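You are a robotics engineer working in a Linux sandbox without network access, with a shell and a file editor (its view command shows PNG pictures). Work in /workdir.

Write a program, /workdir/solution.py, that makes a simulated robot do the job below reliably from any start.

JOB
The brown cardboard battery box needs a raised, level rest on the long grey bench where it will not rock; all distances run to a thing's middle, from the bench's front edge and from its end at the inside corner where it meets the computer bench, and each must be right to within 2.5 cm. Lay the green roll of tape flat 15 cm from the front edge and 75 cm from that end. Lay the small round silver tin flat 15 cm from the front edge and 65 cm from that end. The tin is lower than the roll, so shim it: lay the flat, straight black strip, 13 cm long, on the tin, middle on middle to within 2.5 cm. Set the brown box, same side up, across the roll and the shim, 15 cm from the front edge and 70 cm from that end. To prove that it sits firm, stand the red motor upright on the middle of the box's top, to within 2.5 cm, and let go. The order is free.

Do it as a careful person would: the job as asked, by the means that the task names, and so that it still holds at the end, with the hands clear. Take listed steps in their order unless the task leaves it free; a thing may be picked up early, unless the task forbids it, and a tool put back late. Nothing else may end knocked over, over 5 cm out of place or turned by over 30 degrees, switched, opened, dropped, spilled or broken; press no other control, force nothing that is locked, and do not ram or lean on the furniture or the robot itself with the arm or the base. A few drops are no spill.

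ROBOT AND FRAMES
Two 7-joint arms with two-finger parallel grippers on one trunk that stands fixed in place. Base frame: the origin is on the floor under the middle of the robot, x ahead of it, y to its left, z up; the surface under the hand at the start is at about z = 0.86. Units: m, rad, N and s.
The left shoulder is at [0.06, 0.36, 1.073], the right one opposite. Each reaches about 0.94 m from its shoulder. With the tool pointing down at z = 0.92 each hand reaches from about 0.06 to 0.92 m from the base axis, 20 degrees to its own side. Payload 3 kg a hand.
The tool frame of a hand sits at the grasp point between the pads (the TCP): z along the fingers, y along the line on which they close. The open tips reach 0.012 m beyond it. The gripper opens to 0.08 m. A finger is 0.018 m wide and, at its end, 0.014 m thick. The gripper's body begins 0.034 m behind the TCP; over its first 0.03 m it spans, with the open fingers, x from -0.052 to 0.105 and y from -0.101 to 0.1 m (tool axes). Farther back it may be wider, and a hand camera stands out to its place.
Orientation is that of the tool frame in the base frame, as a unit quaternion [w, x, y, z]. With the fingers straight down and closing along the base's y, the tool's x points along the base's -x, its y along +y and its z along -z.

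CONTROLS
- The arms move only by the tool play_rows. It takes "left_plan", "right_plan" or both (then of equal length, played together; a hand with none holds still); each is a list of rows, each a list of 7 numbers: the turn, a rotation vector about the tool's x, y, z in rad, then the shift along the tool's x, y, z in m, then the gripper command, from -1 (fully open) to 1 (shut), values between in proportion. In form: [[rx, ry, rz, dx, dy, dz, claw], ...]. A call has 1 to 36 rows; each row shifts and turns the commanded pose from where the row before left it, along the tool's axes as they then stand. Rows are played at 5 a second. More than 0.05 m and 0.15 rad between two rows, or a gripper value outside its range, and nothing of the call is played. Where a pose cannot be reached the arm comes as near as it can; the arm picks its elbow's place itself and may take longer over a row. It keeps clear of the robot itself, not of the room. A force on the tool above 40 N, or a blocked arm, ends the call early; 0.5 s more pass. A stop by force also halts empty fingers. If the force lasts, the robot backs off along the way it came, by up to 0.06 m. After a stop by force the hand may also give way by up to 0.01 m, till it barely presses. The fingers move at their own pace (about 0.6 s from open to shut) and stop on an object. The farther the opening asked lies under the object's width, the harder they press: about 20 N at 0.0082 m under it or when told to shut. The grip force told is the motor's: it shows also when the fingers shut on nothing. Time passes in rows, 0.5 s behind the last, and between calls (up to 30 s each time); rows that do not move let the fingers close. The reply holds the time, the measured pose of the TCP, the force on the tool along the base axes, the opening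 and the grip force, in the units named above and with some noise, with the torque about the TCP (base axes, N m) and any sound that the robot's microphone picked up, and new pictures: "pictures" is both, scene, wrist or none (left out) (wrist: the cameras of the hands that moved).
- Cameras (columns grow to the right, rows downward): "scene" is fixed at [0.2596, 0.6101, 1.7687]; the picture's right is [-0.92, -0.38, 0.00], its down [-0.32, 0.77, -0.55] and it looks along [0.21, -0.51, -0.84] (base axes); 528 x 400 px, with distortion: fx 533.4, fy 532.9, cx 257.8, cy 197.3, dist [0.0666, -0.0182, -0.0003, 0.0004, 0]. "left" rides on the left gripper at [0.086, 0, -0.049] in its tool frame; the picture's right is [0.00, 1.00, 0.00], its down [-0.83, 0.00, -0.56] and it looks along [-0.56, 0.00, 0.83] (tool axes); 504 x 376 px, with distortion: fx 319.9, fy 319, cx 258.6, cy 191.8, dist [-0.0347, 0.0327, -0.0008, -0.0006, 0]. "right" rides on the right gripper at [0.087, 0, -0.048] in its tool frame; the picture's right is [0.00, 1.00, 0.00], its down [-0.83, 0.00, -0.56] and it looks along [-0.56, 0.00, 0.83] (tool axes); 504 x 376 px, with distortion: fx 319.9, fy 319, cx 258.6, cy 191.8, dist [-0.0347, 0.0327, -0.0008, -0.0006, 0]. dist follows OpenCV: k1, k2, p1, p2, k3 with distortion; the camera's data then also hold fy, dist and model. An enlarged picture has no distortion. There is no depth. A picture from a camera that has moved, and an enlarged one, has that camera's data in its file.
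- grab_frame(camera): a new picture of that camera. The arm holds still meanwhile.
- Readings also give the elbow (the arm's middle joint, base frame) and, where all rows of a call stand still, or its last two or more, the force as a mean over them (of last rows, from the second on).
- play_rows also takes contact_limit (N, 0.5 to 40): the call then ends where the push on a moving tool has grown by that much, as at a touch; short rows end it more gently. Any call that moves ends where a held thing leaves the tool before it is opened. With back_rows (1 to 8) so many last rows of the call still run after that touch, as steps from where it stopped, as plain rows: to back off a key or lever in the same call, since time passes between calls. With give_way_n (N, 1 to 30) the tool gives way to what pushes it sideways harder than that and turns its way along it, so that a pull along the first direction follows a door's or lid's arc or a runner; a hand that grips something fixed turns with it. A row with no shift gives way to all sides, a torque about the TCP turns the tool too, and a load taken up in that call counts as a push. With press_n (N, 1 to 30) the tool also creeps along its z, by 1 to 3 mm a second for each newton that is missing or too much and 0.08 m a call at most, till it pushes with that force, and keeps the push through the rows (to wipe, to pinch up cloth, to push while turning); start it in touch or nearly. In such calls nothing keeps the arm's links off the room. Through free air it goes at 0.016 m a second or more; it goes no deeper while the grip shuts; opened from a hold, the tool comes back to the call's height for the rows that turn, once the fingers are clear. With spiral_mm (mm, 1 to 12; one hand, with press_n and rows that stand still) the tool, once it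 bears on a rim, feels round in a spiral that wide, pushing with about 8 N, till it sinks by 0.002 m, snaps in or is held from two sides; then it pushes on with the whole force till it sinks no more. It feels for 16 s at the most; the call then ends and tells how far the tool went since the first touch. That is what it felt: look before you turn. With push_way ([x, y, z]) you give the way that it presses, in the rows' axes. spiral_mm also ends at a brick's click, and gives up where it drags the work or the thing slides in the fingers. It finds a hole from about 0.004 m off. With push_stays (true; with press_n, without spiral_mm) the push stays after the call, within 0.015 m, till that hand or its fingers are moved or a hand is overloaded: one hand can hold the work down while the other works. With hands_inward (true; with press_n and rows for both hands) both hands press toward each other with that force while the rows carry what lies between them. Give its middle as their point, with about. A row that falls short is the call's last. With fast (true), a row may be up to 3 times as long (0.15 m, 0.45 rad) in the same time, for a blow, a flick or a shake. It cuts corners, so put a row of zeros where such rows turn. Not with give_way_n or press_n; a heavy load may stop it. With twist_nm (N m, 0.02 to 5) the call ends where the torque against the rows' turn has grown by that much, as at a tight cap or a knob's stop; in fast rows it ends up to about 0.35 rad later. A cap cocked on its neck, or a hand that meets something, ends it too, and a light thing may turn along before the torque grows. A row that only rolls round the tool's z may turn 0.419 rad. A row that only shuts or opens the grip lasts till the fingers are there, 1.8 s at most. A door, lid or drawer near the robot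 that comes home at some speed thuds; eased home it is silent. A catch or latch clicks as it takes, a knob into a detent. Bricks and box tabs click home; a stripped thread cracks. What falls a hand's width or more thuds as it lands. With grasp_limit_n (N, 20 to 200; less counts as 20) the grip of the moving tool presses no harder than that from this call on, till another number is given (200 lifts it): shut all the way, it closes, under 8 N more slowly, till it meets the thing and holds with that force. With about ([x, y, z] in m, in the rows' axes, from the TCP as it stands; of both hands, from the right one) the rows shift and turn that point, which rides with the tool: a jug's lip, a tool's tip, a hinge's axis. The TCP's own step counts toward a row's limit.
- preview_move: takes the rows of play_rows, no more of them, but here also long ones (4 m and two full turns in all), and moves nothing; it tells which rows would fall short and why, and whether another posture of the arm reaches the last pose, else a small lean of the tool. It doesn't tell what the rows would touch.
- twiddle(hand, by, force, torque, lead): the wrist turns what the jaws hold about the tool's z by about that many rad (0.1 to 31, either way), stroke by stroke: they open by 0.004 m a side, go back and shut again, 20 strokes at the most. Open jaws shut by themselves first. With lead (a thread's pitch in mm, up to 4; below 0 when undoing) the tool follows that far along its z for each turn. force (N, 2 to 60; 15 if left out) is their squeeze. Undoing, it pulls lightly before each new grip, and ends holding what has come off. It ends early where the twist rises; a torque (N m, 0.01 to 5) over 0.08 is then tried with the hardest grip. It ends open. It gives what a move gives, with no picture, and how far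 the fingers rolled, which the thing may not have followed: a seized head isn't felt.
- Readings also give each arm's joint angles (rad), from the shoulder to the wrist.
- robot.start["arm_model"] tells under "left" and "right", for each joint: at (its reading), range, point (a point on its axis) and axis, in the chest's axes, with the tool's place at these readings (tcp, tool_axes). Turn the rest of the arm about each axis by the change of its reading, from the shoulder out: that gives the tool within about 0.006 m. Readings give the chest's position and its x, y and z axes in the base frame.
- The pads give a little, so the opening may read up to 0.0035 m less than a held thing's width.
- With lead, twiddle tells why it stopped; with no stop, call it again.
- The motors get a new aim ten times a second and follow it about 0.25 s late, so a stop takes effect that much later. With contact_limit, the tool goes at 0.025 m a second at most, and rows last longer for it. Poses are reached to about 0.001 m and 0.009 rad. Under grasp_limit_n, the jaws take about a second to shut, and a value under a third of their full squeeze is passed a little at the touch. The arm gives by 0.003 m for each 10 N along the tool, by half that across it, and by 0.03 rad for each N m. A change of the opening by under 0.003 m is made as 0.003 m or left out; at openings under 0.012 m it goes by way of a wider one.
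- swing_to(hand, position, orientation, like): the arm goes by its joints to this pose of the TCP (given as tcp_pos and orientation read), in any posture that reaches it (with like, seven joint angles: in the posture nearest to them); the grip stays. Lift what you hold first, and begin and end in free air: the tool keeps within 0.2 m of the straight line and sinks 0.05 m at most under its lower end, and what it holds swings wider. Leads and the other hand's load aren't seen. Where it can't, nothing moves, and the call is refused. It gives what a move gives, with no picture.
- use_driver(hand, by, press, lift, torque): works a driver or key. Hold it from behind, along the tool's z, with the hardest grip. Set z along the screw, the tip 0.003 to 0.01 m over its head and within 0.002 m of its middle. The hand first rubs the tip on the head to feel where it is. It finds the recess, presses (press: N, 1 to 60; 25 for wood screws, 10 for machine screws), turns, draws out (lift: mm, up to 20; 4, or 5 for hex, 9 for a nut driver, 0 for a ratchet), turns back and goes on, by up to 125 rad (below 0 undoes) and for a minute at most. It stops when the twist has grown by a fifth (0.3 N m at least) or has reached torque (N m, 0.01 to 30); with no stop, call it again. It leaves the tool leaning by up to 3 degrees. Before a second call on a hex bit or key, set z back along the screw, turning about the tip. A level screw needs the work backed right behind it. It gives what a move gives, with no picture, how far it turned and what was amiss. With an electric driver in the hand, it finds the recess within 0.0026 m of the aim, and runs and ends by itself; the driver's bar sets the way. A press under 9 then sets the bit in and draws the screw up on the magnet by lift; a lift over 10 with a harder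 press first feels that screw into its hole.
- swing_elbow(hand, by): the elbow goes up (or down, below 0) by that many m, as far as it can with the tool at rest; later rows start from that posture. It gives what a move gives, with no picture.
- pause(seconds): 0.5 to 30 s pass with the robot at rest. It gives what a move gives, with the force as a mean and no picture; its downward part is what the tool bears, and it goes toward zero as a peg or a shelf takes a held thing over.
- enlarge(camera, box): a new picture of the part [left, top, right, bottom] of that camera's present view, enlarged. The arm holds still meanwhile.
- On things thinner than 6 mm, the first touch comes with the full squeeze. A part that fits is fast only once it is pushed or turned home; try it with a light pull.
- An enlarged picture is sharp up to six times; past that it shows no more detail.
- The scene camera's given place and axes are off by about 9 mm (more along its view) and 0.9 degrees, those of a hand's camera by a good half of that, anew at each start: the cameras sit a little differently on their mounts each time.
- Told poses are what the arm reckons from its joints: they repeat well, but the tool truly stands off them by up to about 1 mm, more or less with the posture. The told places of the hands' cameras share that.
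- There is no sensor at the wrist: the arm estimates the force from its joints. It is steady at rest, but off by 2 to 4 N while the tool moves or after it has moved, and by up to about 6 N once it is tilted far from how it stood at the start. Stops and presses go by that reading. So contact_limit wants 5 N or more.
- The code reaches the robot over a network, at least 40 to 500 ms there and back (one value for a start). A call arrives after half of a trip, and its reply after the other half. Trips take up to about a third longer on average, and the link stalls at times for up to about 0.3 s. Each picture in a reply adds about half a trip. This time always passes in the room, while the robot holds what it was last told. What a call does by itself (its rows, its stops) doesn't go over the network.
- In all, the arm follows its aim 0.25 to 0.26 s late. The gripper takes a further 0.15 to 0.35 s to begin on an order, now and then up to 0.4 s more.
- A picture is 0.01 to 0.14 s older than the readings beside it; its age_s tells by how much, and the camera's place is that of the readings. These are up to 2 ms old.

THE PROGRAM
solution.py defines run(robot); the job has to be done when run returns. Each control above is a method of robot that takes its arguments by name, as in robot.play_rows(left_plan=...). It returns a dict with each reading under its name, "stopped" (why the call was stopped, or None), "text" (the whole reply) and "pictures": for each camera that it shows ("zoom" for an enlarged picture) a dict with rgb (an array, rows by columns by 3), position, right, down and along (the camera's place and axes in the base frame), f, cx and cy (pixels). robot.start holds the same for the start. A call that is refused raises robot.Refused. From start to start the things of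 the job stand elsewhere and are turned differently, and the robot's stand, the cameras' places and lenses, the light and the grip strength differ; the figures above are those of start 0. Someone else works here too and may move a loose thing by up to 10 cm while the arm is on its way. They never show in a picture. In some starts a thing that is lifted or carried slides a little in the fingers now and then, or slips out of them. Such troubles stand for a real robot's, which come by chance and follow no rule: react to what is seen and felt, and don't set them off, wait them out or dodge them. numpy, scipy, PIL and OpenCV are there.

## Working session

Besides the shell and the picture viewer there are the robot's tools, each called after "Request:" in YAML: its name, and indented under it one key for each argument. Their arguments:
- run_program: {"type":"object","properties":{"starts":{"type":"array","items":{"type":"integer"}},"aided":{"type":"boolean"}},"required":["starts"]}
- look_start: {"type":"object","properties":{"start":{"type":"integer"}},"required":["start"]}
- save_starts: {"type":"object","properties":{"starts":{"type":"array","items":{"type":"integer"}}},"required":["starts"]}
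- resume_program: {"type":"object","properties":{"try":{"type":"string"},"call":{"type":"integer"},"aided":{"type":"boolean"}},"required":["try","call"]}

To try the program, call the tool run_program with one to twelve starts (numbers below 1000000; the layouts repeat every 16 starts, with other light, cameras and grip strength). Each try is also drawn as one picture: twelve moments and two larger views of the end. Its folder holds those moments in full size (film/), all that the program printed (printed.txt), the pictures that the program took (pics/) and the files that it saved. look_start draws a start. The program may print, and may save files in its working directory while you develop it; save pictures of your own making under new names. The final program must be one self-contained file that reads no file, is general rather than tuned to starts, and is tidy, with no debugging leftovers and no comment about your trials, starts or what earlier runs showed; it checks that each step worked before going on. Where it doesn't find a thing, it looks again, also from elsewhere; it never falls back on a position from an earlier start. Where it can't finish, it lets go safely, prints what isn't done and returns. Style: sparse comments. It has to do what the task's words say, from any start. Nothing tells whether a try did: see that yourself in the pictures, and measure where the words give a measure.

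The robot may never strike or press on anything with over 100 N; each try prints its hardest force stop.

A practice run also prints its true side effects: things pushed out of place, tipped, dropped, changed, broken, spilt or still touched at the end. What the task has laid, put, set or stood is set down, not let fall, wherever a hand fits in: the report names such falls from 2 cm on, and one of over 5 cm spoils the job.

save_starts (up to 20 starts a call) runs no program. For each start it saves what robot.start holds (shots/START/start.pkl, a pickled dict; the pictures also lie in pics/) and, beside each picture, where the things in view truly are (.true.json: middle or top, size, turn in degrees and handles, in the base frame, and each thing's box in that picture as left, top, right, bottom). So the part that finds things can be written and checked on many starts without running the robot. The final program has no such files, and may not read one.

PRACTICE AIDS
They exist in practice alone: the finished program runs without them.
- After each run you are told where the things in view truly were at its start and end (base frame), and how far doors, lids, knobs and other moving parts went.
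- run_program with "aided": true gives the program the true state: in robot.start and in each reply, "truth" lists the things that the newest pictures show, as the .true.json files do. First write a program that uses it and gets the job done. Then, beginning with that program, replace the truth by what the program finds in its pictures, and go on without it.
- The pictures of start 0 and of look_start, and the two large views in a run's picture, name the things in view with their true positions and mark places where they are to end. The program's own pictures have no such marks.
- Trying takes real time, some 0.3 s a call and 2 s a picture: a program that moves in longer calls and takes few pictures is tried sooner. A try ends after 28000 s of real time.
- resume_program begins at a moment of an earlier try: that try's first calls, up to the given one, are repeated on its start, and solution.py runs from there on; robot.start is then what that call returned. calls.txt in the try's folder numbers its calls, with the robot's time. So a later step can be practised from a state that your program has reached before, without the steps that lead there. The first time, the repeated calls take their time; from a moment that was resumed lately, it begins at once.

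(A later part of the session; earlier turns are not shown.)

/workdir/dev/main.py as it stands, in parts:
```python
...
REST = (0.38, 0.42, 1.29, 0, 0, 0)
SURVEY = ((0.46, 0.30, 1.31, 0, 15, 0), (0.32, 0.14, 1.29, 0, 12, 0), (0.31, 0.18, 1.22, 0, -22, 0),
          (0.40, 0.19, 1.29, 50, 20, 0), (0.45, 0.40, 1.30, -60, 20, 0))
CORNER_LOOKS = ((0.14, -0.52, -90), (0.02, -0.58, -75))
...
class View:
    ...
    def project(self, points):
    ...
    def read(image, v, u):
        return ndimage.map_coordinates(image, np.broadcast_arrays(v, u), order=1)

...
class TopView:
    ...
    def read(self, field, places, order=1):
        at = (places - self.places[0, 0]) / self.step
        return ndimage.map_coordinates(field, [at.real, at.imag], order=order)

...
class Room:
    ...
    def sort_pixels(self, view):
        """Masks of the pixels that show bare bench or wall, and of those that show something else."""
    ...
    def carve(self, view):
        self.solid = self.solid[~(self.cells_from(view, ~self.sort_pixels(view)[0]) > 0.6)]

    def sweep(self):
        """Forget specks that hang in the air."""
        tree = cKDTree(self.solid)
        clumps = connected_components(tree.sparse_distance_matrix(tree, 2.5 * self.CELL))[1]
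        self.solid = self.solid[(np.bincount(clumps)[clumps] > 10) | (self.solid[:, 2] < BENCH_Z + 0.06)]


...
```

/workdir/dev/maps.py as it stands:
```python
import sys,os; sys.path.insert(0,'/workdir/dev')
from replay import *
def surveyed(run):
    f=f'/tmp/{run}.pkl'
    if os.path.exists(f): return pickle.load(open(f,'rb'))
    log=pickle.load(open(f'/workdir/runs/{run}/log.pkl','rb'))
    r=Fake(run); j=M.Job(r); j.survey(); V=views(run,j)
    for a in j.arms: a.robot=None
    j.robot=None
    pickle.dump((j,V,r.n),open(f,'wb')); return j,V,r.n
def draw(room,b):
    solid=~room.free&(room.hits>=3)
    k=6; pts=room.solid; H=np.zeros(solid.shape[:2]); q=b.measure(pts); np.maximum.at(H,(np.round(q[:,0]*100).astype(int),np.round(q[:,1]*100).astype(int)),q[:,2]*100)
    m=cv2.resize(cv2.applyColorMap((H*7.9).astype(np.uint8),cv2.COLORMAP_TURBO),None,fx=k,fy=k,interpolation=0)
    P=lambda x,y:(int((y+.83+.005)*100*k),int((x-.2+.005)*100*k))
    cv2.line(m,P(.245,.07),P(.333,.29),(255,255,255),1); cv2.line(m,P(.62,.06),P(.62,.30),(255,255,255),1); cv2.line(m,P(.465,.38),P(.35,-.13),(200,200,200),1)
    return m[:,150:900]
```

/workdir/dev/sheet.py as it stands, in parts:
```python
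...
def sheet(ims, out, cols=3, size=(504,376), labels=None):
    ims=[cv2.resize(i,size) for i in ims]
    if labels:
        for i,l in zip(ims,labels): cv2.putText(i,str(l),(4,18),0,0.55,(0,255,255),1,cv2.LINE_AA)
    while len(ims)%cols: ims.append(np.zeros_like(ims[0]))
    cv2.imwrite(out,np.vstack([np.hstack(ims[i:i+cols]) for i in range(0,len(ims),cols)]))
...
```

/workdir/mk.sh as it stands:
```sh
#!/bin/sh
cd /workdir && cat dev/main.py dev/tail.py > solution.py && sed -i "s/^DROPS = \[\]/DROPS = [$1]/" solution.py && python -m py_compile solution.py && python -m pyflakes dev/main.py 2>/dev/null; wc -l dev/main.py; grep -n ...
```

Request:
run_program:
  starts: [16,17,20,23,28,29]
  aided: true

```text
start 16: the program ran to its end; ended at 282 s after 114 calls; force stops 0; side effects: none; picture: runs/012_start16/film.png
truly, at the start (base frame, m): insulating tape middle [0.5, 0.03, 0.869], turned -180.0 degrees; solder paste tin middle [0.52, -0.12, 0.867], turned -180.0 degrees; frame arm middle [0.29, 0.05, 0.862], turned -90.0 degrees; battery box middle [0.465, 0.38, 1.01], turned -176.0 degrees; brushless motor middle [0.492, -0.25, 0.879], turned -180.0 degrees; black mapping drone second propeller middle [0.62, 0.18, 1.001], turned to 0.0 degrees (shut 0.0, open 360.0); black mapping drone first propeller middle [0.29, 0.18, 1.001], turned to -0.0 degrees (shut 0.0, open 360.0); black mapping drone middle [0.455, 0.38, 0.927], turned -180.0 degrees; grey inspection drone first propeller middle [0.575, 0.585, 1.12], turned to 0.0 degrees (shut 0.0, open 360.0); telemetry radio middle [0.56, -0.512, 1.02], turned -180.0 degrees
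truly, at the end (base frame, m): insulating tape middle [0.349, -0.08, 0.87], turned -165.0 degrees; solder paste tin middle [0.348, -0.181, 0.867], turned 165.0 degrees; frame arm middle [0.349, -0.181, 0.876], turned -179.0 degrees; battery box middle [0.351, -0.13, 0.909], turned 90.0 degrees; brushless motor middle [0.342, -0.13, 0.958], turned 165.0 degrees; grey inspection drone first propeller middle [0.575, 0.585, 1.12], turned to 0.0 degrees (shut 0.0, open 360.0); telemetry radio middle [0.56, -0.512, 1.02], turned -180.0 degrees; black mapping drone middle [0.455, 0.38, 0.927], turned -180.0 degrees; black mapping drone first propeller middle [0.29, 0.18, 1.001], turned to 0.0 degrees (shut 0.0, open 360.0); gimbal box middle [0.51, -0.5, 0.915], turned -178.0 degrees; black mapping drone third propeller middle [0.62, 0.58, 1.001], turned to 0.0 degrees (shut 0.0, open 360.0); speed controller middle [0.29, -0.44, 0.865], turned -150.0 degrees; black mapping drone second propeller middle [0.62, 0.18, 1.001], turned to 0.0 degrees (shut 0.0, open 360.0)
truly, parts that move: black mapping drone second propeller turns from 0 (shut) to 360 (open) degrees: 0 at the start, 0 to 0 on the way, 0 at the end; black mapping drone first propeller turns from 0 (shut) to 360 (open) degrees: -0 at the start, -0 to -0 on the way, 0 at the end; grey inspection drone first propeller turns from 0 (shut) to 360 (open) degrees: 0 at the start, 0 to 0 on the way, 0 at the end; black mapping drone third propeller turns from 0 (shut) to 360 (open) degrees: 0 at the start, 0 to 0 on the way, 0 at the end; grey inspection drone fourth propeller turns from 0 (shut) to 360 (open) degrees: 0 at the start, 0 to 0 on the way, 0 at the end; black mapping drone fourth propeller turns from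 0 (shut) to 360 (open) degrees: -0 at the start, -0 to -0 on the way, -0 at the end; copier copy button slides from 0 (shut) to 4 (open) mm: -0 at the start, -0 to -0 on the way, -0 at the end
The job is done.
#33 tin r y30>15 l0 s0 c0.0 h4 #49 strip r y90>0 l0 s-23 c2.3 h5 #67 tape l y15>30 l0 s0 c0.0 h3 #83 box l y4>-90 l0 s0 c0.4 h21 #99 motor r y15>0 l0 s0 c0.0 h11 t=282

start 17: the program ran to its end; ended at 283 s after 122 calls; force stops 0; side effects: none; picture: runs/012_start17/film.png
truly, at the start (base frame, m): insulating tape middle [0.6, -0.02, 0.869], turned 180.0 degrees; solder paste tin middle [0.62, -0.17, 0.867], turned 180.0 degrees; frame arm middle [0.39, 0.0, 0.862], turned -90.0 degrees; battery box middle [0.565, 0.33, 1.01], turned -176.0 degrees; brushless motor middle [0.592, -0.3, 0.879], turned 180.0 degrees; black mapping drone second propeller middle [0.72, 0.13, 1.001], turned to 0.0 degrees (shut 0.0, open 360.0); black mapping drone first propeller middle [0.39, 0.13, 1.001], turned to -0.0 degrees (shut 0.0, open 360.0); black mapping drone middle [0.555, 0.33, 0.927], turned 180.0 degrees; grey inspection drone fourth propeller middle [0.435, 0.535, 1.12], turned to 0.0 degrees (shut 0.0, open 360.0); telemetry radio middle [0.66, -0.563, 1.02], turned 180.0 degrees; black mapping drone third propeller middle [0.72, 0.53, 1.001], turned to 0.0 degrees (shut 0.0, open 360.0); gimbal box middle [0.61, -0.55, 0.915], turned -178.0 degrees
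truly, at the end (base frame, m): insulating tape middle [0.449, -0.127, 0.87], turned 180.0 degrees; solder paste tin middle [0.448, -0.227, 0.867], turned 164.0 degrees; frame arm middle [0.446, -0.229, 0.876], turned -178.0 degrees; battery box middle [0.448, -0.179, 0.909], turned 90.0 degrees; brushless motor middle [0.44, -0.18, 0.958], turned 180.0 degrees; grey inspection drone fourth propeller middle [0.435, 0.535, 1.12], turned to 0.0 degrees (shut 0.0, open 360.0); black mapping drone middle [0.555, 0.33, 0.927], turned 180.0 degrees; speed controller middle [0.39, -0.49, 0.865], turned -150.0 degrees; telemetry radio middle [0.66, -0.563, 1.02], turned 180.0 degrees
truly, parts that move: black mapping drone second propeller turns from 0 (shut) to 360 (open) degrees: 0 at the start, 0 to 0 on the way, 0 at the end; black mapping drone first propeller turns from 0 (shut) to 360 (open) degrees: -0 at the start, -0 to -0 on the way, 0 at the end; grey inspection drone fourth propeller turns from 0 (shut) to 360 (open) degrees: 0 at the start, 0 to 0 on the way, 0 at the end; black mapping drone third propeller turns from 0 (shut) to 360 (open) degrees: 0 at the start, 0 to 0 on the way, 0 at the end; grey inspection drone first propeller turns from 0 (shut) to 360 (open) degrees: 0 at the start, 0 to 0 on the way, 0 at the end; black mapping drone fourth propeller turns from 0 (shut) to 360 (open) degrees: -0 at the start, -0 to -0 on the way, -0 at the end
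Setback: the tape is not where it was.
The job is done.
#33 tin r y30>15 l0 s0 c0.0 h4 #49 strip r y90>0 l0 s-48 c2.5 h5 #66 tape r y15>30 l0 s0 c0.0 #72 tape r y30>30 l0 s0 c0.5 h4 #91 box l y4>-90 l0 s0 c0.6 h20 #107 motor r y-0>0 l0 s0 c0.0 h12 t=283

start 20: the program ran to its end; ended at 278 s after 125 calls; force stops 0; side effects: none; picture: runs/012_start20/film.png
truly, at the start (base frame, m): insulating tape middle [0.5, 0.08, 0.869], turned 180.0 degrees; solder paste tin middle [0.52, -0.07, 0.867], turned 180.0 degrees; frame arm middle [0.29, 0.1, 0.862], turned -90.0 degrees; battery box middle [0.465, 0.43, 1.01], turned -176.0 degrees; brushless motor middle [0.492, -0.2, 0.879], turned 180.0 degrees; grey inspection drone first propeller middle [0.575, 0.635, 1.12], turned to 0.0 degrees (shut 0.0, open 360.0); black mapping drone second propeller middle [0.62, 0.23, 1.001], turned to 0.0 degrees (shut 0.0, open 360.0); telemetry radio middle [0.56, -0.463, 1.02], turned 180.0 degrees; grey inspection drone fourth propeller middle [0.335, 0.635, 1.12], turned to 0.0 degrees (shut 0.0, open 360.0); black mapping drone middle [0.455, 0.43, 0.927], turned 180.0 degrees; black mapping drone third propeller middle [0.62, 0.63, 1.001], turned to 0.0 degrees (shut 0.0, open 360.0); black mapping drone first propeller middle [0.29, 0.23, 1.001], turned to -0.0 degrees (shut 0.0, open 360.0); gimbal box middle [0.51, -0.45, 0.915], turned -178.0 degrees
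truly, at the end (base frame, m): insulating tape middle [0.348, -0.027, 0.87], turned 165.0 degrees; solder paste tin middle [0.351, -0.127, 0.867], turned -178.0 degrees; frame arm middle [0.353, -0.128, 0.876], turned -179.0 degrees; battery box middle [0.35, -0.077, 0.909], turned 90.0 degrees; brushless motor middle [0.343, -0.077, 0.958], turned -180.0 degrees; grey inspection drone fourth propeller middle [0.335, 0.635, 1.12], turned to 0.0 degrees (shut 0.0, open 360.0); grey inspection drone first propeller middle [0.575, 0.635, 1.12], turned to 0.0 degrees (shut 0.0, open 360.0); telemetry radio middle [0.56, -0.463, 1.02], turned 180.0 degrees; black mapping drone first propeller middle [0.29, 0.23, 1.001], turned to 0.0 degrees (shut 0.0, open 360.0); black mapping drone fourth propeller middle [0.29, 0.63, 1.001], turned to 0.0 degrees (shut 0.0, open 360.0); black mapping drone middle [0.455, 0.43, 0.927], turned 180.0 degrees; gimbal box middle [0.51, -0.45, 0.915], turned -178.0 degrees; black mapping drone second propeller middle [0.62, 0.23, 1.001], turned to 0.0 degrees (shut 0.0, open 360.0); black mapping drone third propeller middle [0.62, 0.63, 1.001], turned to 0.0 degrees (shut 0.0, open 360.0); speed controller middle [0.29, -0.39, 0.865], turned -150.0 degrees
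truly, parts that move: grey inspection drone first propeller turns from 0 (shut) to 360 (open) degrees: 0 at the start, 0 to 0 on the way, 0 at the end; black mapping drone second propeller turns from 0 (shut) to 360 (open) degrees: 0 at the start, 0 to 0 on the way, 0 at the end; grey inspection drone fourth propeller turns from 0 (shut) to 360 (open) degrees: 0 at the start, 0 to 0 on the way, 0 at the end; black mapping drone third propeller turns from 0 (shut) to 360 (open) degrees: 0 at the start, 0 to 0 on the way, 0 at the end; black mapping drone first propeller turns from 0 (shut) to 360 (open) degrees: -0 at the start, -0 to -0 on the way, 0 at the end; black mapping drone fourth propeller turns from 0 (shut) to 360 (open) degrees: -0 at the start, -0 to -0 on the way, 0 at the end; copier copy button slides from 0 (shut) to 4 (open) mm: -0 at the start, -0 to -0 on the way, -0 at the end; copier power button slides from 0 (shut) to 4 (open) mm: -0 at the start, -0 to -0 on the way, -0 at the end
Setback: the tin is not where it was.
The job is done.
#33 tin l y30>15 l0 s0 c0.0 #43 tin l y0>0 l0 s0 c0.0 h4 #60 strip r y90>0 l0 s-23 c1.8 h5 #78 tape l y-15>-30 l0 s0 c0.0 h4 #94 box l y4>-90 l0 s0 c0.4 h21 #110 motor r y0>0 l0 s0 c0.0 h11 t=278

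start 23: the program ran to its end; ended at 326 s after 130 calls; force stops 0; side effects: none; picture: runs/012_start23/film.png
truly, at the start (base frame, m): insulating tape middle [0.5, -0.07, 0.869], turned 180.0 degrees; solder paste tin middle [0.52, -0.22, 0.867], turned 180.0 degrees; frame arm middle [0.29, -0.05, 0.862], turned -90.0 degrees; battery box middle [0.465, 0.28, 1.01], turned -176.0 degrees; brushless motor middle [0.492, -0.35, 0.879], turned 180.0 degrees; black mapping drone second propeller middle [0.62, 0.08, 1.001], turned to 0.0 degrees (shut 0.0, open 360.0); black mapping drone first propeller middle [0.29, 0.08, 1.001], turned to -0.0 degrees (shut 0.0, open 360.0); black mapping drone middle [0.455, 0.28, 0.927], turned 180.0 degrees; telemetry radio middle [0.56, -0.613, 1.02], turned 180.0 degrees; gimbal box middle [0.51, -0.6, 0.915], turned -178.0 degrees; black mapping drone third propeller middle [0.62, 0.48, 1.001], turned to 0.0 degrees (shut 0.0, open 360.0)
truly, at the end (base frame, m): insulating tape middle [0.348, -0.181, 0.87], turned 164.0 degrees; solder paste tin middle [0.35, -0.279, 0.867], turned 121.0 degrees; frame arm middle [0.351, -0.282, 0.876], turned -1.0 degrees; battery box middle [0.349, -0.231, 0.909], turned 89.0 degrees; brushless motor middle [0.341, -0.231, 0.958], turned 180.0 degrees; black mapping drone middle [0.455, 0.28, 0.927], turned 180.0 degrees; telemetry radio middle [0.56, -0.613, 1.02], turned 180.0 degrees; gimbal box middle [0.51, -0.6, 0.915], turned -178.0 degrees
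truly, parts that move: black mapping drone second propeller turns from 0 (shut) to 360 (open) degrees: 0 at the start, 0 to 0 on the way, 0 at the end; black mapping drone first propeller turns from 0 (shut) to 360 (open) degrees: -0 at the start, -4.4 to 0.1 on the way, -4.4 at the end; black mapping drone third propeller turns from 0 (shut) to 360 (open) degrees: 0 at the start, 0 to 0 on the way, 0 at the end; black mapping drone fourth propeller turns from 0 (shut) to 360 (open) degrees: -0 at the start, -0 to -0 on the way, 0 at the end; grey inspection drone first propeller turns from 0 (shut) to 360 (open) degrees: 0 at the start, 0 to 0 on the way, 0 at the end; grey inspection drone fourth propeller turns from 0 (shut) to 360 (open) degrees: 0 at the start, 0 to 0 on the way, 0 at the end
Setback: the tin is not where it was.
Setback: the right hand met something on its way down.
The job is done.
#33 tin r y90>45 l15 s0 c1.0 #39 tin r y105>45 l15 s0 c9.7 h5 #55 strip r y90>-0 l0 s23 c0.8 #63 strip l y-90>-0 l0 s23 c2.4 h5 #81 tape r y-15>-30 l0 s0 c0.0 h3 #98 box l y4>-90 l0 s0 c0.5 h22 #115 motor r y-0>-0 l0 s0 c0.0 h11 t=326

start 28: the program ran to its end; ended at 271 s after 127 calls; force stops 0; side effects: none; picture: runs/012_start28/film.png
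truly, at the start (base frame, m): insulating tape middle [0.65, -0.02, 0.869], turned 180.0 degrees; solder paste tin middle [0.67, -0.17, 0.867], turned 180.0 degrees; frame arm middle [0.44, 0.0, 0.862], turned -90.0 degrees; battery box middle [0.615, 0.33, 1.01], turned -176.0 degrees; brushless motor middle [0.642, -0.3, 0.879], turned 180.0 degrees; black mapping drone first propeller middle [0.44, 0.13, 1.001], turned to -0.0 degrees (shut 0.0, open 360.0); black mapping drone second propeller middle [0.77, 0.13, 1.001], turned to 0.0 degrees (shut 0.0, open 360.0); black mapping drone middle [0.605, 0.33, 0.927], turned 180.0 degrees; grey inspection drone fourth propeller middle [0.485, 0.535, 1.12], turned to 0.0 degrees (shut 0.0, open 360.0); grey inspection drone first propeller middle [0.725, 0.535, 1.12], turned to 0.0 degrees (shut 0.0, open 360.0); speed controller middle [0.44, -0.49, 0.865], turned -150.0 degrees; telemetry radio middle [0.71, -0.563, 1.02], turned 180.0 degrees; gimbal box middle [0.66, -0.55, 0.915], turned -178.0 degrees
truly, at the end (base frame, m): insulating tape middle [0.5, -0.129, 0.87], turned 165.0 degrees; solder paste tin middle [0.498, -0.23, 0.867], turned 164.0 degrees; frame arm middle [0.501, -0.231, 0.876], turned -179.0 degrees; battery box middle [0.5, -0.179, 0.909], turned 89.0 degrees; brushless motor middle [0.491, -0.179, 0.958], turned 180.0 degrees; grey inspection drone fourth propeller middle [0.485, 0.535, 1.12], turned to 0.0 degrees (shut 0.0, open 360.0); black mapping drone fourth propeller middle [0.44, 0.53, 1.001], turned to 0.0 degrees (shut 0.0, open 360.0); grey inspection drone first propeller middle [0.725, 0.535, 1.12], turned to 0.0 degrees (shut 0.0, open 360.0); black mapping drone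 first propeller middle [0.44, 0.13, 1.001], turned to 0.0 degrees (shut 0.0, open 360.0); speed controller middle [0.44, -0.49, 0.865], turned -150.0 degrees; black mapping drone middle [0.605, 0.33, 0.927], turned 180.0 degrees
truly, parts that move: black mapping drone first propeller turns from 0 (shut) to 360 (open) degrees: -0 at the start, -0 to -0 on the way, 0 at the end; black mapping drone second propeller turns from 0 (shut) to 360 (open) degrees: 0 at the start, 0 to 0 on the way, 0 at the end; grey inspection drone fourth propeller turns from 0 (shut) to 360 (open) degrees: 0 at the start, 0 to 0 on the way, 0 at the end; grey inspection drone first propeller turns from 0 (shut) to 360 (open) degrees: 0 at the start, 0 to 0 on the way, 0 at the end; black mapping drone fourth propeller turns from 0 (shut) to 360 (open) degrees: -0 at the start, -0 to -0 on the way, 0 at the end; black mapping drone third propeller turns from 0 (shut) to 360 (open) degrees: 0 at the start, 0 to 0 on the way, 0 at the end
STOP 39 right stopped in row 3 (right hand): the held thing [0.6705, -0.1704, 0.9101] [1.4, -0.4, 0.1] 0.0327
Setback: the tin slipped out of the fingers.
The job is done.
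#33 tin r y30>15 l0 s0 c0.0 #46 tin r y30>15 l0 s0 c0.1 h3 #62 strip r y90>0 l0 s-48 c2.5 h5 #79 tape r y-15>-30 l0 s0 c0.4 h4 #96 box l y4>-90 l0 s0 c0.8 h21 #112 motor r y0>0 l0 s0 c0.0 h11 t=271

start 29: the program ran to its end; ended at 262 s after 128 calls; force stops 0; side effects: none; picture: runs/012_start29/film.png
truly, at the start (base frame, m): insulating tape middle [0.6, 0.08, 0.869], turned 180.0 degrees; solder paste tin middle [0.62, -0.07, 0.867], turned 180.0 degrees; frame arm middle [0.39, 0.1, 0.862], turned -90.0 degrees; battery box middle [0.565, 0.43, 1.01], turned -176.0 degrees; brushless motor middle [0.592, -0.2, 0.879], turned 180.0 degrees; black mapping drone first propeller middle [0.39, 0.23, 1.001], turned to -0.0 degrees (shut 0.0, open 360.0); grey inspection drone fourth propeller middle [0.435, 0.635, 1.12], turned to 0.0 degrees (shut 0.0, open 360.0); black mapping drone middle [0.555, 0.43, 0.927], turned 180.0 degrees; black mapping drone second propeller middle [0.72, 0.23, 1.001], turned to 0.0 degrees (shut 0.0, open 360.0); grey inspection drone first propeller middle [0.675, 0.635, 1.12], turned to 0.0 degrees (shut 0.0, open 360.0)
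truly, at the end (base frame, m): insulating tape middle [0.448, -0.03, 0.87], turned -162.0 degrees; solder paste tin middle [0.449, -0.129, 0.867], turned 165.0 degrees; frame arm middle [0.449, -0.13, 0.876], turned 180.0 degrees; battery box middle [0.449, -0.08, 0.909], turned 90.0 degrees; brushless motor middle [0.441, -0.08, 0.958], turned -180.0 degrees; grey inspection drone fourth propeller middle [0.435, 0.635, 1.12], turned to 0.0 degrees (shut 0.0, open 360.0); black mapping drone first propeller middle [0.39, 0.23, 1.001], turned to 0.0 degrees (shut 0.0, open 360.0); black mapping drone middle [0.555, 0.43, 0.927], turned 180.0 degrees; telemetry radio middle [0.66, -0.463, 1.02], turned 180.0 degrees; speed controller middle [0.39, -0.39, 0.865], turned -150.0 degrees; gimbal box middle [0.61, -0.45, 0.915], turned -178.0 degrees; lithium battery middle [0.375, -0.584, 0.874], turned -110.0 degrees
truly, parts that move: black mapping drone first propeller turns from 0 (shut) to 360 (open) degrees: -0 at the start, -0 to -0 on the way, 0 at the end; grey inspection drone fourth propeller turns from 0 (shut) to 360 (open) degrees: 0 at the start, 0 to 0 on the way, 0 at the end; black mapping drone second propeller turns from 0 (shut) to 360 (open) degrees: 0 at the start, 0 to 0 on the way, 0 at the end; grey inspection drone first propeller turns from 0 (shut) to 360 (open) degrees: 0 at the start, 0 to 0 on the way, 0 at the end; black mapping drone fourth propeller turns from 0 (shut) to 360 (open) degrees: -0 at the start, -0 to -0 on the way, -0 at the end; copier copy button slides from 0 (shut) to 4 (open) mm: -0 at the start, -0 to -0 on the way, -0 at the end; copier power button slides from 0 (shut) to 4 (open) mm: -0 at the start, -0 to -0 on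 the way, -0 at the end; black mapping drone third propeller turns from 0 (shut) to 360 (open) degrees: 0 at the start, 0 to 0 on the way, 0 at the end
STOP 74 left stopped in row 1 (left hand): the held thing  [0.5975, 0.0783, 0.9117] [1.1, 1.1, 1.6] 0.0046
Setback: the tape slipped out of the fingers.
The job is done.
#33 tin r y30>15 l0 s0 c0.0 h4 #49 strip r y90>0 l0 s-48 c2.5 h5 #67 tape l y15>30 l0 s0 c0.0 h4 #81 tape l y15>30 l0 s0 c0.0 h4 #97 box l y4>-90 l0 s0 c0.4 h20 #113 motor r y-0>0 l0 s0 c0.0 h12 t=262
```

```bash
cd /workdir && cp solution.py dev/sol_012.py && cat calls.py && python calls.py 012_start23 31 70 strip tin 2>&1 | cut -c1-220
```

```text
import sys; sys.path.insert(0,'dev')
from replay import *
run,a,b=sys.argv[1],int(sys.argv[2]),int(sys.argv[3])
log=pickle.load(open(f'runs/{run}/log.pkl','rb'))
ims=[];lab=[]
for n in range(a,min(b+1,len(log))):
    name,kw,r=log[n]
    if name=='grab_frame':
        T={k:(t['centre'],round(t['yaw']),round(t['tilt'])) for k,nm in NAMES.items() for t in r.get('truth',[]) if t['name']==nm and (len(sys.argv)<5 or k in sys.argv[4:])}
        print(n,'LOOK',T); ims.append((255*(r['pictures'][kw['camera']]['rgb'][...,::-1]/255)**.75).astype(np.uint8)); lab.append(n)
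    else:
        h='left' if 'left_plan' in kw or kw.get('hand')=='left' else 'right'
        R=M.Rotation.from_quat(np.roll(r[h+'_orientation'],-1)).as_matrix()
        print(n,h[0],len(kw.get(h+'_plan',[])),'G' if 'contact_limit' in kw else '',r[h+'_tcp_pos'],M.Rotation.from_matrix(R@M.DOWN).as_euler('ZYX',degrees=True).round().astype(int),'w',r[h+'_grip_width'],r[h+'_gripper_force'],'F',r[h+'_force'],(r['stopped'] or '')[8:70])
if ims: sheet(ims[:12],'v.png',min(3,len(ims)),labels=lab)
31 r 12  [0.38, -0.4187, 1.2885] [0 1 0] w 0.0799 0.1 F [-0.8, -1.4, 0.7] 
32 r 15  [0.5219, -0.2322, 1.0557] [90 15  0] w 0.0799 0.1 F [1.4, 0.5, -1.0] 
33 LOOK {'tin': ([0.52, -0.22, 0.867], 180, 0), 'strip': ([0.29, -0.05, 0.862], -90, 0)}
34 r 2  [0.5216, -0.1796, 1.0322] [90 15  0] w 0.0799 0.0 F [0.5, 0.1, -1.0] 
35 r 7 G [0.5207, -0.2128, 0.9074] [90 15  0] w 0.0799 0.0 F [0.4, 0.1, 0.5] 
36 LOOK {'tin': ([0.563, -0.304, 0.867], -179, 0), 'strip': ([0.29, -0.05, 0.862], -90, 0)}
37 r 7  [0.5207, -0.1795, 1.0357] [90 15  0] w 0.0799 0.0 F [0.3, 1.0, 0.2] 
38 r 4  [0.5616, -0.3083, 1.0551] [105  15   0] w 0.0799 0.1 F [0.2, -1.4, 0.6] 
39 LOOK {'tin': ([0.563, -0.304, 0.867], -179, 0), 'strip': ([0.29, -0.05, 0.862], -90, 0)}
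40 r 2  [0.5527, -0.2648, 1.0322] [105  15   0] w 0.0799 0.0 F [1.0, 0.0, 0.4] 
41 r 7 G [0.5621, -0.2982, 0.908] [105  15   0] w 0.0799 0.1 F [-0.2, -1.1, -0.8] 
42 LOOK {'tin': ([0.563, -0.304, 0.867], -179, 0), 'strip': ([0.29, -0.05, 0.862], -90, 0)}
43 r 8 G [0.5628, -0.3049, 0.8771] [105  15   0] w 0.0799 0.0 F [0.2, 1.4, -0.9] 
44 r 3  [0.5629, -0.3048, 0.8766] [105  15   0] w 0.0512 40.7 F [1.1, 1.6, -1.2] 
45 r 3  [0.5605, -0.2965, 0.9103] [105  15   0] w 0.0512 41.0 F [0.2, 0.3, -2.2] 
46 r 9  [0.3549, -0.2738, 0.9115] [45 15  0] w 0.0512 40.6 F [-1.0, 0.0, -2.4] 
47 r 5 G [0.3492, -0.2797, 0.8886] [45 15  0] w 0.0512 40.4 F [-1.7, 0.2, -2.3] 
48 r 21 G [0.3494, -0.2795, 0.8768] [45 15  0] w 0.0512 41.1 F [0.9, 0.2, -1.4] in row 9 (right hand): the force on the tool changed by as muc
49 r 3  [0.3493, -0.2795, 0.877] [45 15  0] w 0.063 0.0 F [1.5, 0.3, -1.8] 
50 r 9  [0.3789, -0.2501, 1.0344] [45 15  0] w 0.063 0.1 F [0.5, 0.1, -0.9] 
51 r 3  [0.379, -0.2502, 1.0341] [45 15  0] w 0.0799 0.0 F [0.4, 0.1, -0.7] 
52 r 2  [0.3432, -0.2863, 1.0552] [45 15  0] w 0.0799 0.1 F [-0.4, -0.1, -1.8] 
53 LOOK {'tin': ([0.35, -0.279, 0.867], 121, 0), 'strip': ([0.29, -0.05, 0.862], -90, 0)}
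54 r 9  [0.2899, -0.0833, 1.0422] [90  0  0] w 0.0799 0.1 F [-0.3, -0.4, -0.6] 
55 LOOK {'tin': ([0.35, -0.279, 0.867], 121, 0), 'strip': ([0.29, -0.05, 0.862], -90, 0)}
56 r 2  [0.2913, -0.0292, 1.0334] [90  0  0] w 0.0799 0.1 F [0.0, -0.5, 0.4] 
57 r 3  [0.2914, -0.0293, 1.0332] [90  0  0] w 0.0479 0.0 F [0.3, -0.1, 0.1] 
58 r 7 G [0.291, -0.029, 1.0158] [90  0  0] w 0.0479 0.1 F [0.3, 0.2, -0.4] in row 2 (right hand): the force on the tool changed by as muc
59 r 5  [0.2908, -0.0299, 1.0961] [90  0  0] w 0.0479 0.2 F [0.0, -0.9, -1.2] 
60 r 3  [0.2908, -0.0299, 1.0959] [90  0  0] w 0.0799 0.1 F [0.1, -1.1, -1.2] 
61 r 13  [0.3794, -0.4201, 1.2907] [0 0 0] w 0.0799 0.1 F [-1.5, 1.1, -1.1] 
62 l 14  [0.2881, -0.0199, 1.0428] [-90   0   0] w 0.0799 0.0 F [-0.1, 0.2, -0.2] 
63 LOOK {'tin': ([0.35, -0.279, 0.867], 121, 0), 'strip': ([0.29, -0.05, 0.862], -90, 0)}
64 l 2  [0.2909, -0.0744, 1.0327] [-90   0   0] w 0.0799 0.1 F [-1.4, 0.5, 0.6] 
65 l 3  [0.291, -0.0742, 1.0326] [-90   0   0] w 0.0479 0.1 F [-2.1, -0.2, 0.5] 
66 l 7 G [0.2918, -0.0734, 0.8999] [-90   0   0] w 0.0479 0.1 F [0.9, 0.3, 1.7] 
67 LOOK {'tin': ([0.35, -0.279, 0.867], 121, 0), 'strip': ([0.29, -0.05, 0.862], -90, 0)}
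68 l 7 G [0.2912, -0.0733, 0.8736] [-89   0   0] w 0.0479 0.0 F [0.8, -0.8, 1.1] 
69 l 3  [0.2913, -0.0733, 0.8732] [-89   0   0] w 0.0264 40.9 F [0.1, -0.7, 1.0] 
70 l 3  [0.2918, -0.0726, 0.9081] [-89   0   0] w 0.0264 40.4 F [-0.2, -0.1, 0.1] 
```

View /workdir/runs/012_start23/film.png

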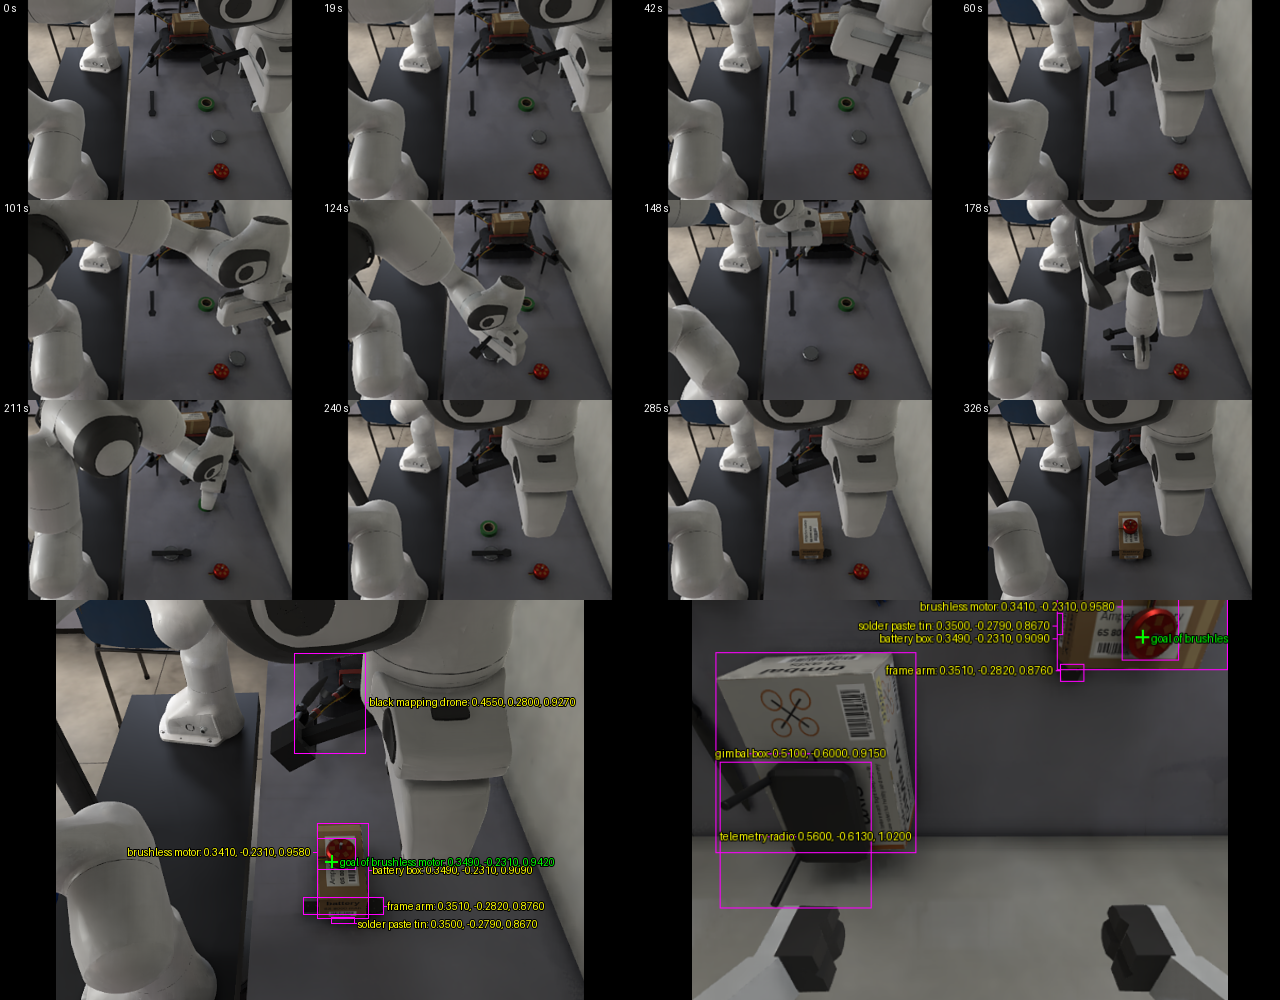

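```bash
cd /workdir && cat > t11.py <<'E'
import numpy as np; np.set_printoptions(linewidth=200,precision=3,suppress=True)
import sys; sys.path.insert(0,'dev')
from maps import *
from scipy.spatial import cKDTree
run=sys.argv[1]
j,V,n=surveyed(run)
off=j.bench.corner-(0.2,-0.83,0.86)
blade=np.linspace((.245,.07,1.001),(.29,.18,1.001),8)+off
print('offset',off)
print('survey',cKDTree(j.room.solid).query(blade)[0])
ims=[];lab=[]
for v in V:
    if v.n<=n:
        bare,other=j.room.sort_pixels(v)
        uv=v.project(blade).round().astype(int); ok=(uv[:,0]>0)&(uv[:,0]<503)&(uv[:,1]>0)&(uv[:,1]<375)
        s=''.join('.' if not o else ('O' if other[b,a] else 'b' if bare[b,a] else '?') for (a,b),o in zip(uv,ok))
        print(v.n,v.hand,s)
        if ok[:3].all():
            im=(255*(v.raw[...,::-1]/255)**.6).astype(np.uint8).copy(); im[bare]=im[bare]*(.8,1,.8); 
            for a,b in uv: cv2.circle(im,(int(a),int(b)),2,(0,0,255),-1)
            ims.append(im); lab.append(v.n)
    elif v.n<60:
        if v.at[2]>1.06:
            j.room.carve(v); a=cKDTree(j.room.solid).query(blade)[0]; j.room.sweep()
            print(v.n,a,cKDTree(j.room.solid).query(blade)[0])
sheet(ims[:6],'v.png',3,labels=lab)
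E
python t11.py 012_start23
```

```text
offset [-0.005 -0.1    0.   ]
survey [0.102 0.087 0.072 0.056 0.04  0.024 0.011 0.005]
1 left ........
4 left ........
6 left bOOOOOOO
8 left ........
10 left .......b
12 left ....????
14 right ........
17 right ........
19 right bbOOOOOO
21 right ........
23 right ........
25 right ........
28 right ........
30 right ........
33 [0.102 0.087 0.072 0.056 0.04  0.024 0.011 0.005] [0.102 0.087 0.072 0.056 0.04  0.024 0.011 0.005]
39 [0.102 0.087 0.072 0.056 0.04  0.024 0.011 0.005] [0.102 0.087 0.072 0.056 0.04  0.024 0.011 0.005]
53 [0.102 0.087 0.072 0.056 0.04  0.024 0.011 0.005] [0.102 0.087 0.072 0.056 0.04  0.024 0.011 0.005]
55 [0.102 0.087 0.072 0.056 0.04  0.024 0.011 0.005] [0.102 0.087 0.072 0.056 0.04  0.024 0.011 0.005]
```

View /workdir/v.png

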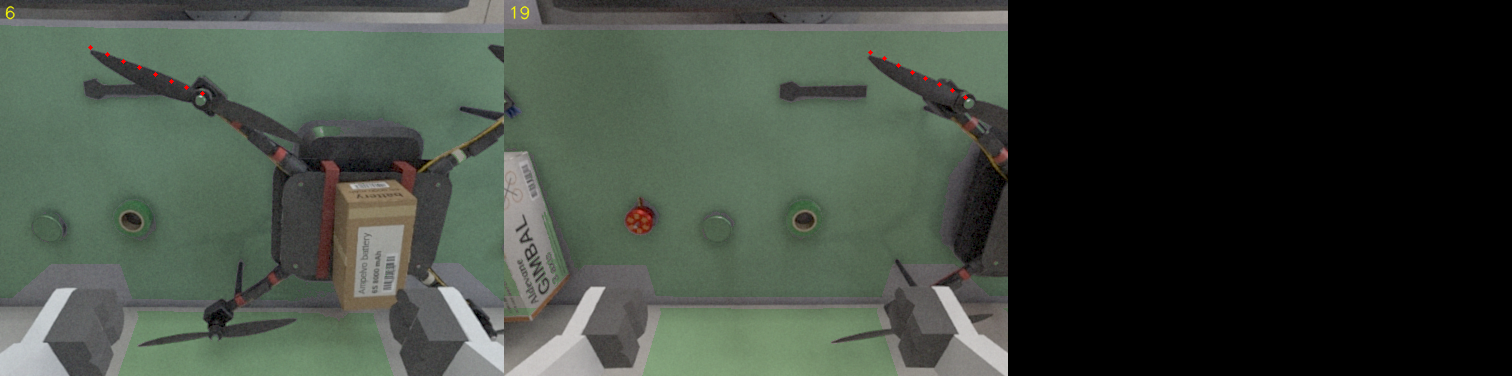

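```bash
cd /workdir && cat > t12.py <<'E'
import numpy as np; np.set_printoptions(linewidth=200,precision=0,suppress=True)
import sys; sys.path.insert(0,'dev')
from maps import *
from scipy.spatial import cKDTree
from multiprocessing import Pool
def f(run):
    try: j,V,n=surveyed(run)
    except BaseException as e: return run+' '+repr(e)
    off=j.bench.corner-(0.2,-0.83,0.86)
    T=cKDTree(j.room.solid)
    b1=np.linspace((.247,.075,1.001),(.333,.285,1.001),9)+off
    b2=np.linspace((.62,.065,1.001),(.62,.295,1.001),9)+off
    return '%s %s %d %s %s'%(run,(off*100)[:2],len(j.room.solid),T.query(b1)[0]*1000,T.query(b2)[0]*1000)
with Pool(4) as p:
    for s in p.map(f,sys.argv[1:]): print(s)
E
nproc; python t12.py 012_start16 012_start17 012_start20 012_start23 012_start28 012_start29 011_start10 011_start11 011_start15 010_start6 010_start8 010_start9 009_start2 009_start3 009_start5 009_start14
```

```text
2
012_start16 [-0.  0.] 13246 [15.  8.  3.  4.  1.  4.  3.  3.  6.] [16. 11.  3.  2.  1.  2.  3. 10. 14.]
012_start17 [10. -5.] 13318 [6. 3. 3. 4. 1. 4. 3. 3. 6.] [21. 11.  8.  2.  1.  2.  3.  6. 14.]
012_start20 [0. 5.] 13757 [21.  9.  3.  4.  2.  5.  4.  5.  7.] [15.  9.  3.  2.  2.  3.  4.  6. 16.]
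012_start23 [ -1. -10.] 12769 [97. 72. 46. 19.  5.  6.  5. 10.  5.] [22. 13.  7.  6.  5.  5.  5.  5. 12.]
012_start28 [15. -5.] 12750 [5. 2. 3. 4. 2. 5. 4. 5. 7.] [15.  9. 12. 10.  2.  3.  4.  6. 16.]
012_start29 [10.  5.] 13735 [5. 2. 3. 4. 4. 6. 5. 4. 6.] [14.  7.  7.  4.  4.  5.  6.  6. 10.]
011_start10 [10. -5.] 12382 [5. 2. 3. 4. 2. 5. 4. 5. 7.] [13.  9.  3.  2.  2.  3.  4. 10. 16.]
011_start11 [ 5. -5.] 12304 [24.  8.  5.  6.  5.  6.  4.  3.  5.] [14.  5.  5.  5.  5.  6.  7.  7. 18.]
011_start15 [10. -5.] 12747 [5. 2. 3. 4. 2. 5. 4. 5. 7.] [18.  9.  3.  2.  2.  3.  4.  6. 16.]
010_start6 [0. 0.] 13456 [11.  2.  3.  4.  4.  6.  5.  4.  6.] [17.  7.  4.  4.  4.  5.  6.  6. 10.]
010_start8 [ 0. -0.] 13081 [5. 9. 3. 4. 2. 5. 4. 5. 7.] [18.  9.  3.  2.  2.  3.  4.  6. 16.]
010_start9 [-0.  5.] 12207 [24. 11.  5.  6.  4.  5.  4.  2.  5.] [17. 12.  5.  4.  4.  4.  4.  7. 16.]
009_start2 [-0.  0.] 12432 [24.  5.  5.  6.  4.  5.  4.  2.  5.] [17. 14.  5.  4.  4.  4.  4.  7. 17.]
009_start3 [5. 0.] 12976 [22.  9.  3.  4.  1.  4.  3.  3.  6.] [16. 11.  3.  2.  1.  2.  3.  6. 14.]
009_start5 [ 10. -10.] 13241 [5. 2. 3. 4. 4. 6. 5. 4. 6.] [14.  7.  4.  4.  4.  5.  6.  6. 17.]
009_start14 [15.  0.] 12873 [5. 2. 3. 4. 2. 5. 4. 5. 7.] [18.  9.  3.  2.  2.  3.  4.  6. 16.]
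```

```bash
cd /workdir && python - <<'E'
p='dev/main.py'
s=open(p).read()
a="""SURVEY = ((0.46, 0.30, 1.31, 0, 15, 0), (0.32, 0.14, 1.29, 0, 12, 0), (0.31, 0.18, 1.22, 0, -22, 0),
          (0.40, 0.19, 1.29, 50, 20, 0), (0.45, 0.40, 1.30, -60, 20, 0))"""
b="""SURVEY = ((0.46, 0.30, 1.31, 0, 15, 0), (0.41, 0.23, 1.29, 0, 32, 0), (0.32, 0.14, 1.29, 0, 12, 0),
          (0.31, 0.18, 1.22, 0, -22, 0), (0.40, 0.19, 1.29, 50, 20, 0), (0.45, 0.40, 1.30, -60, 20, 0))"""
assert a in s
open(p,'w').write(s.replace(a,b))
E
./mk.sh; cp solution.py dev/sol_013.py; rm /tmp/0*.pkl
```

```text
1200 dev/main.py
1205:DROPS = []
```

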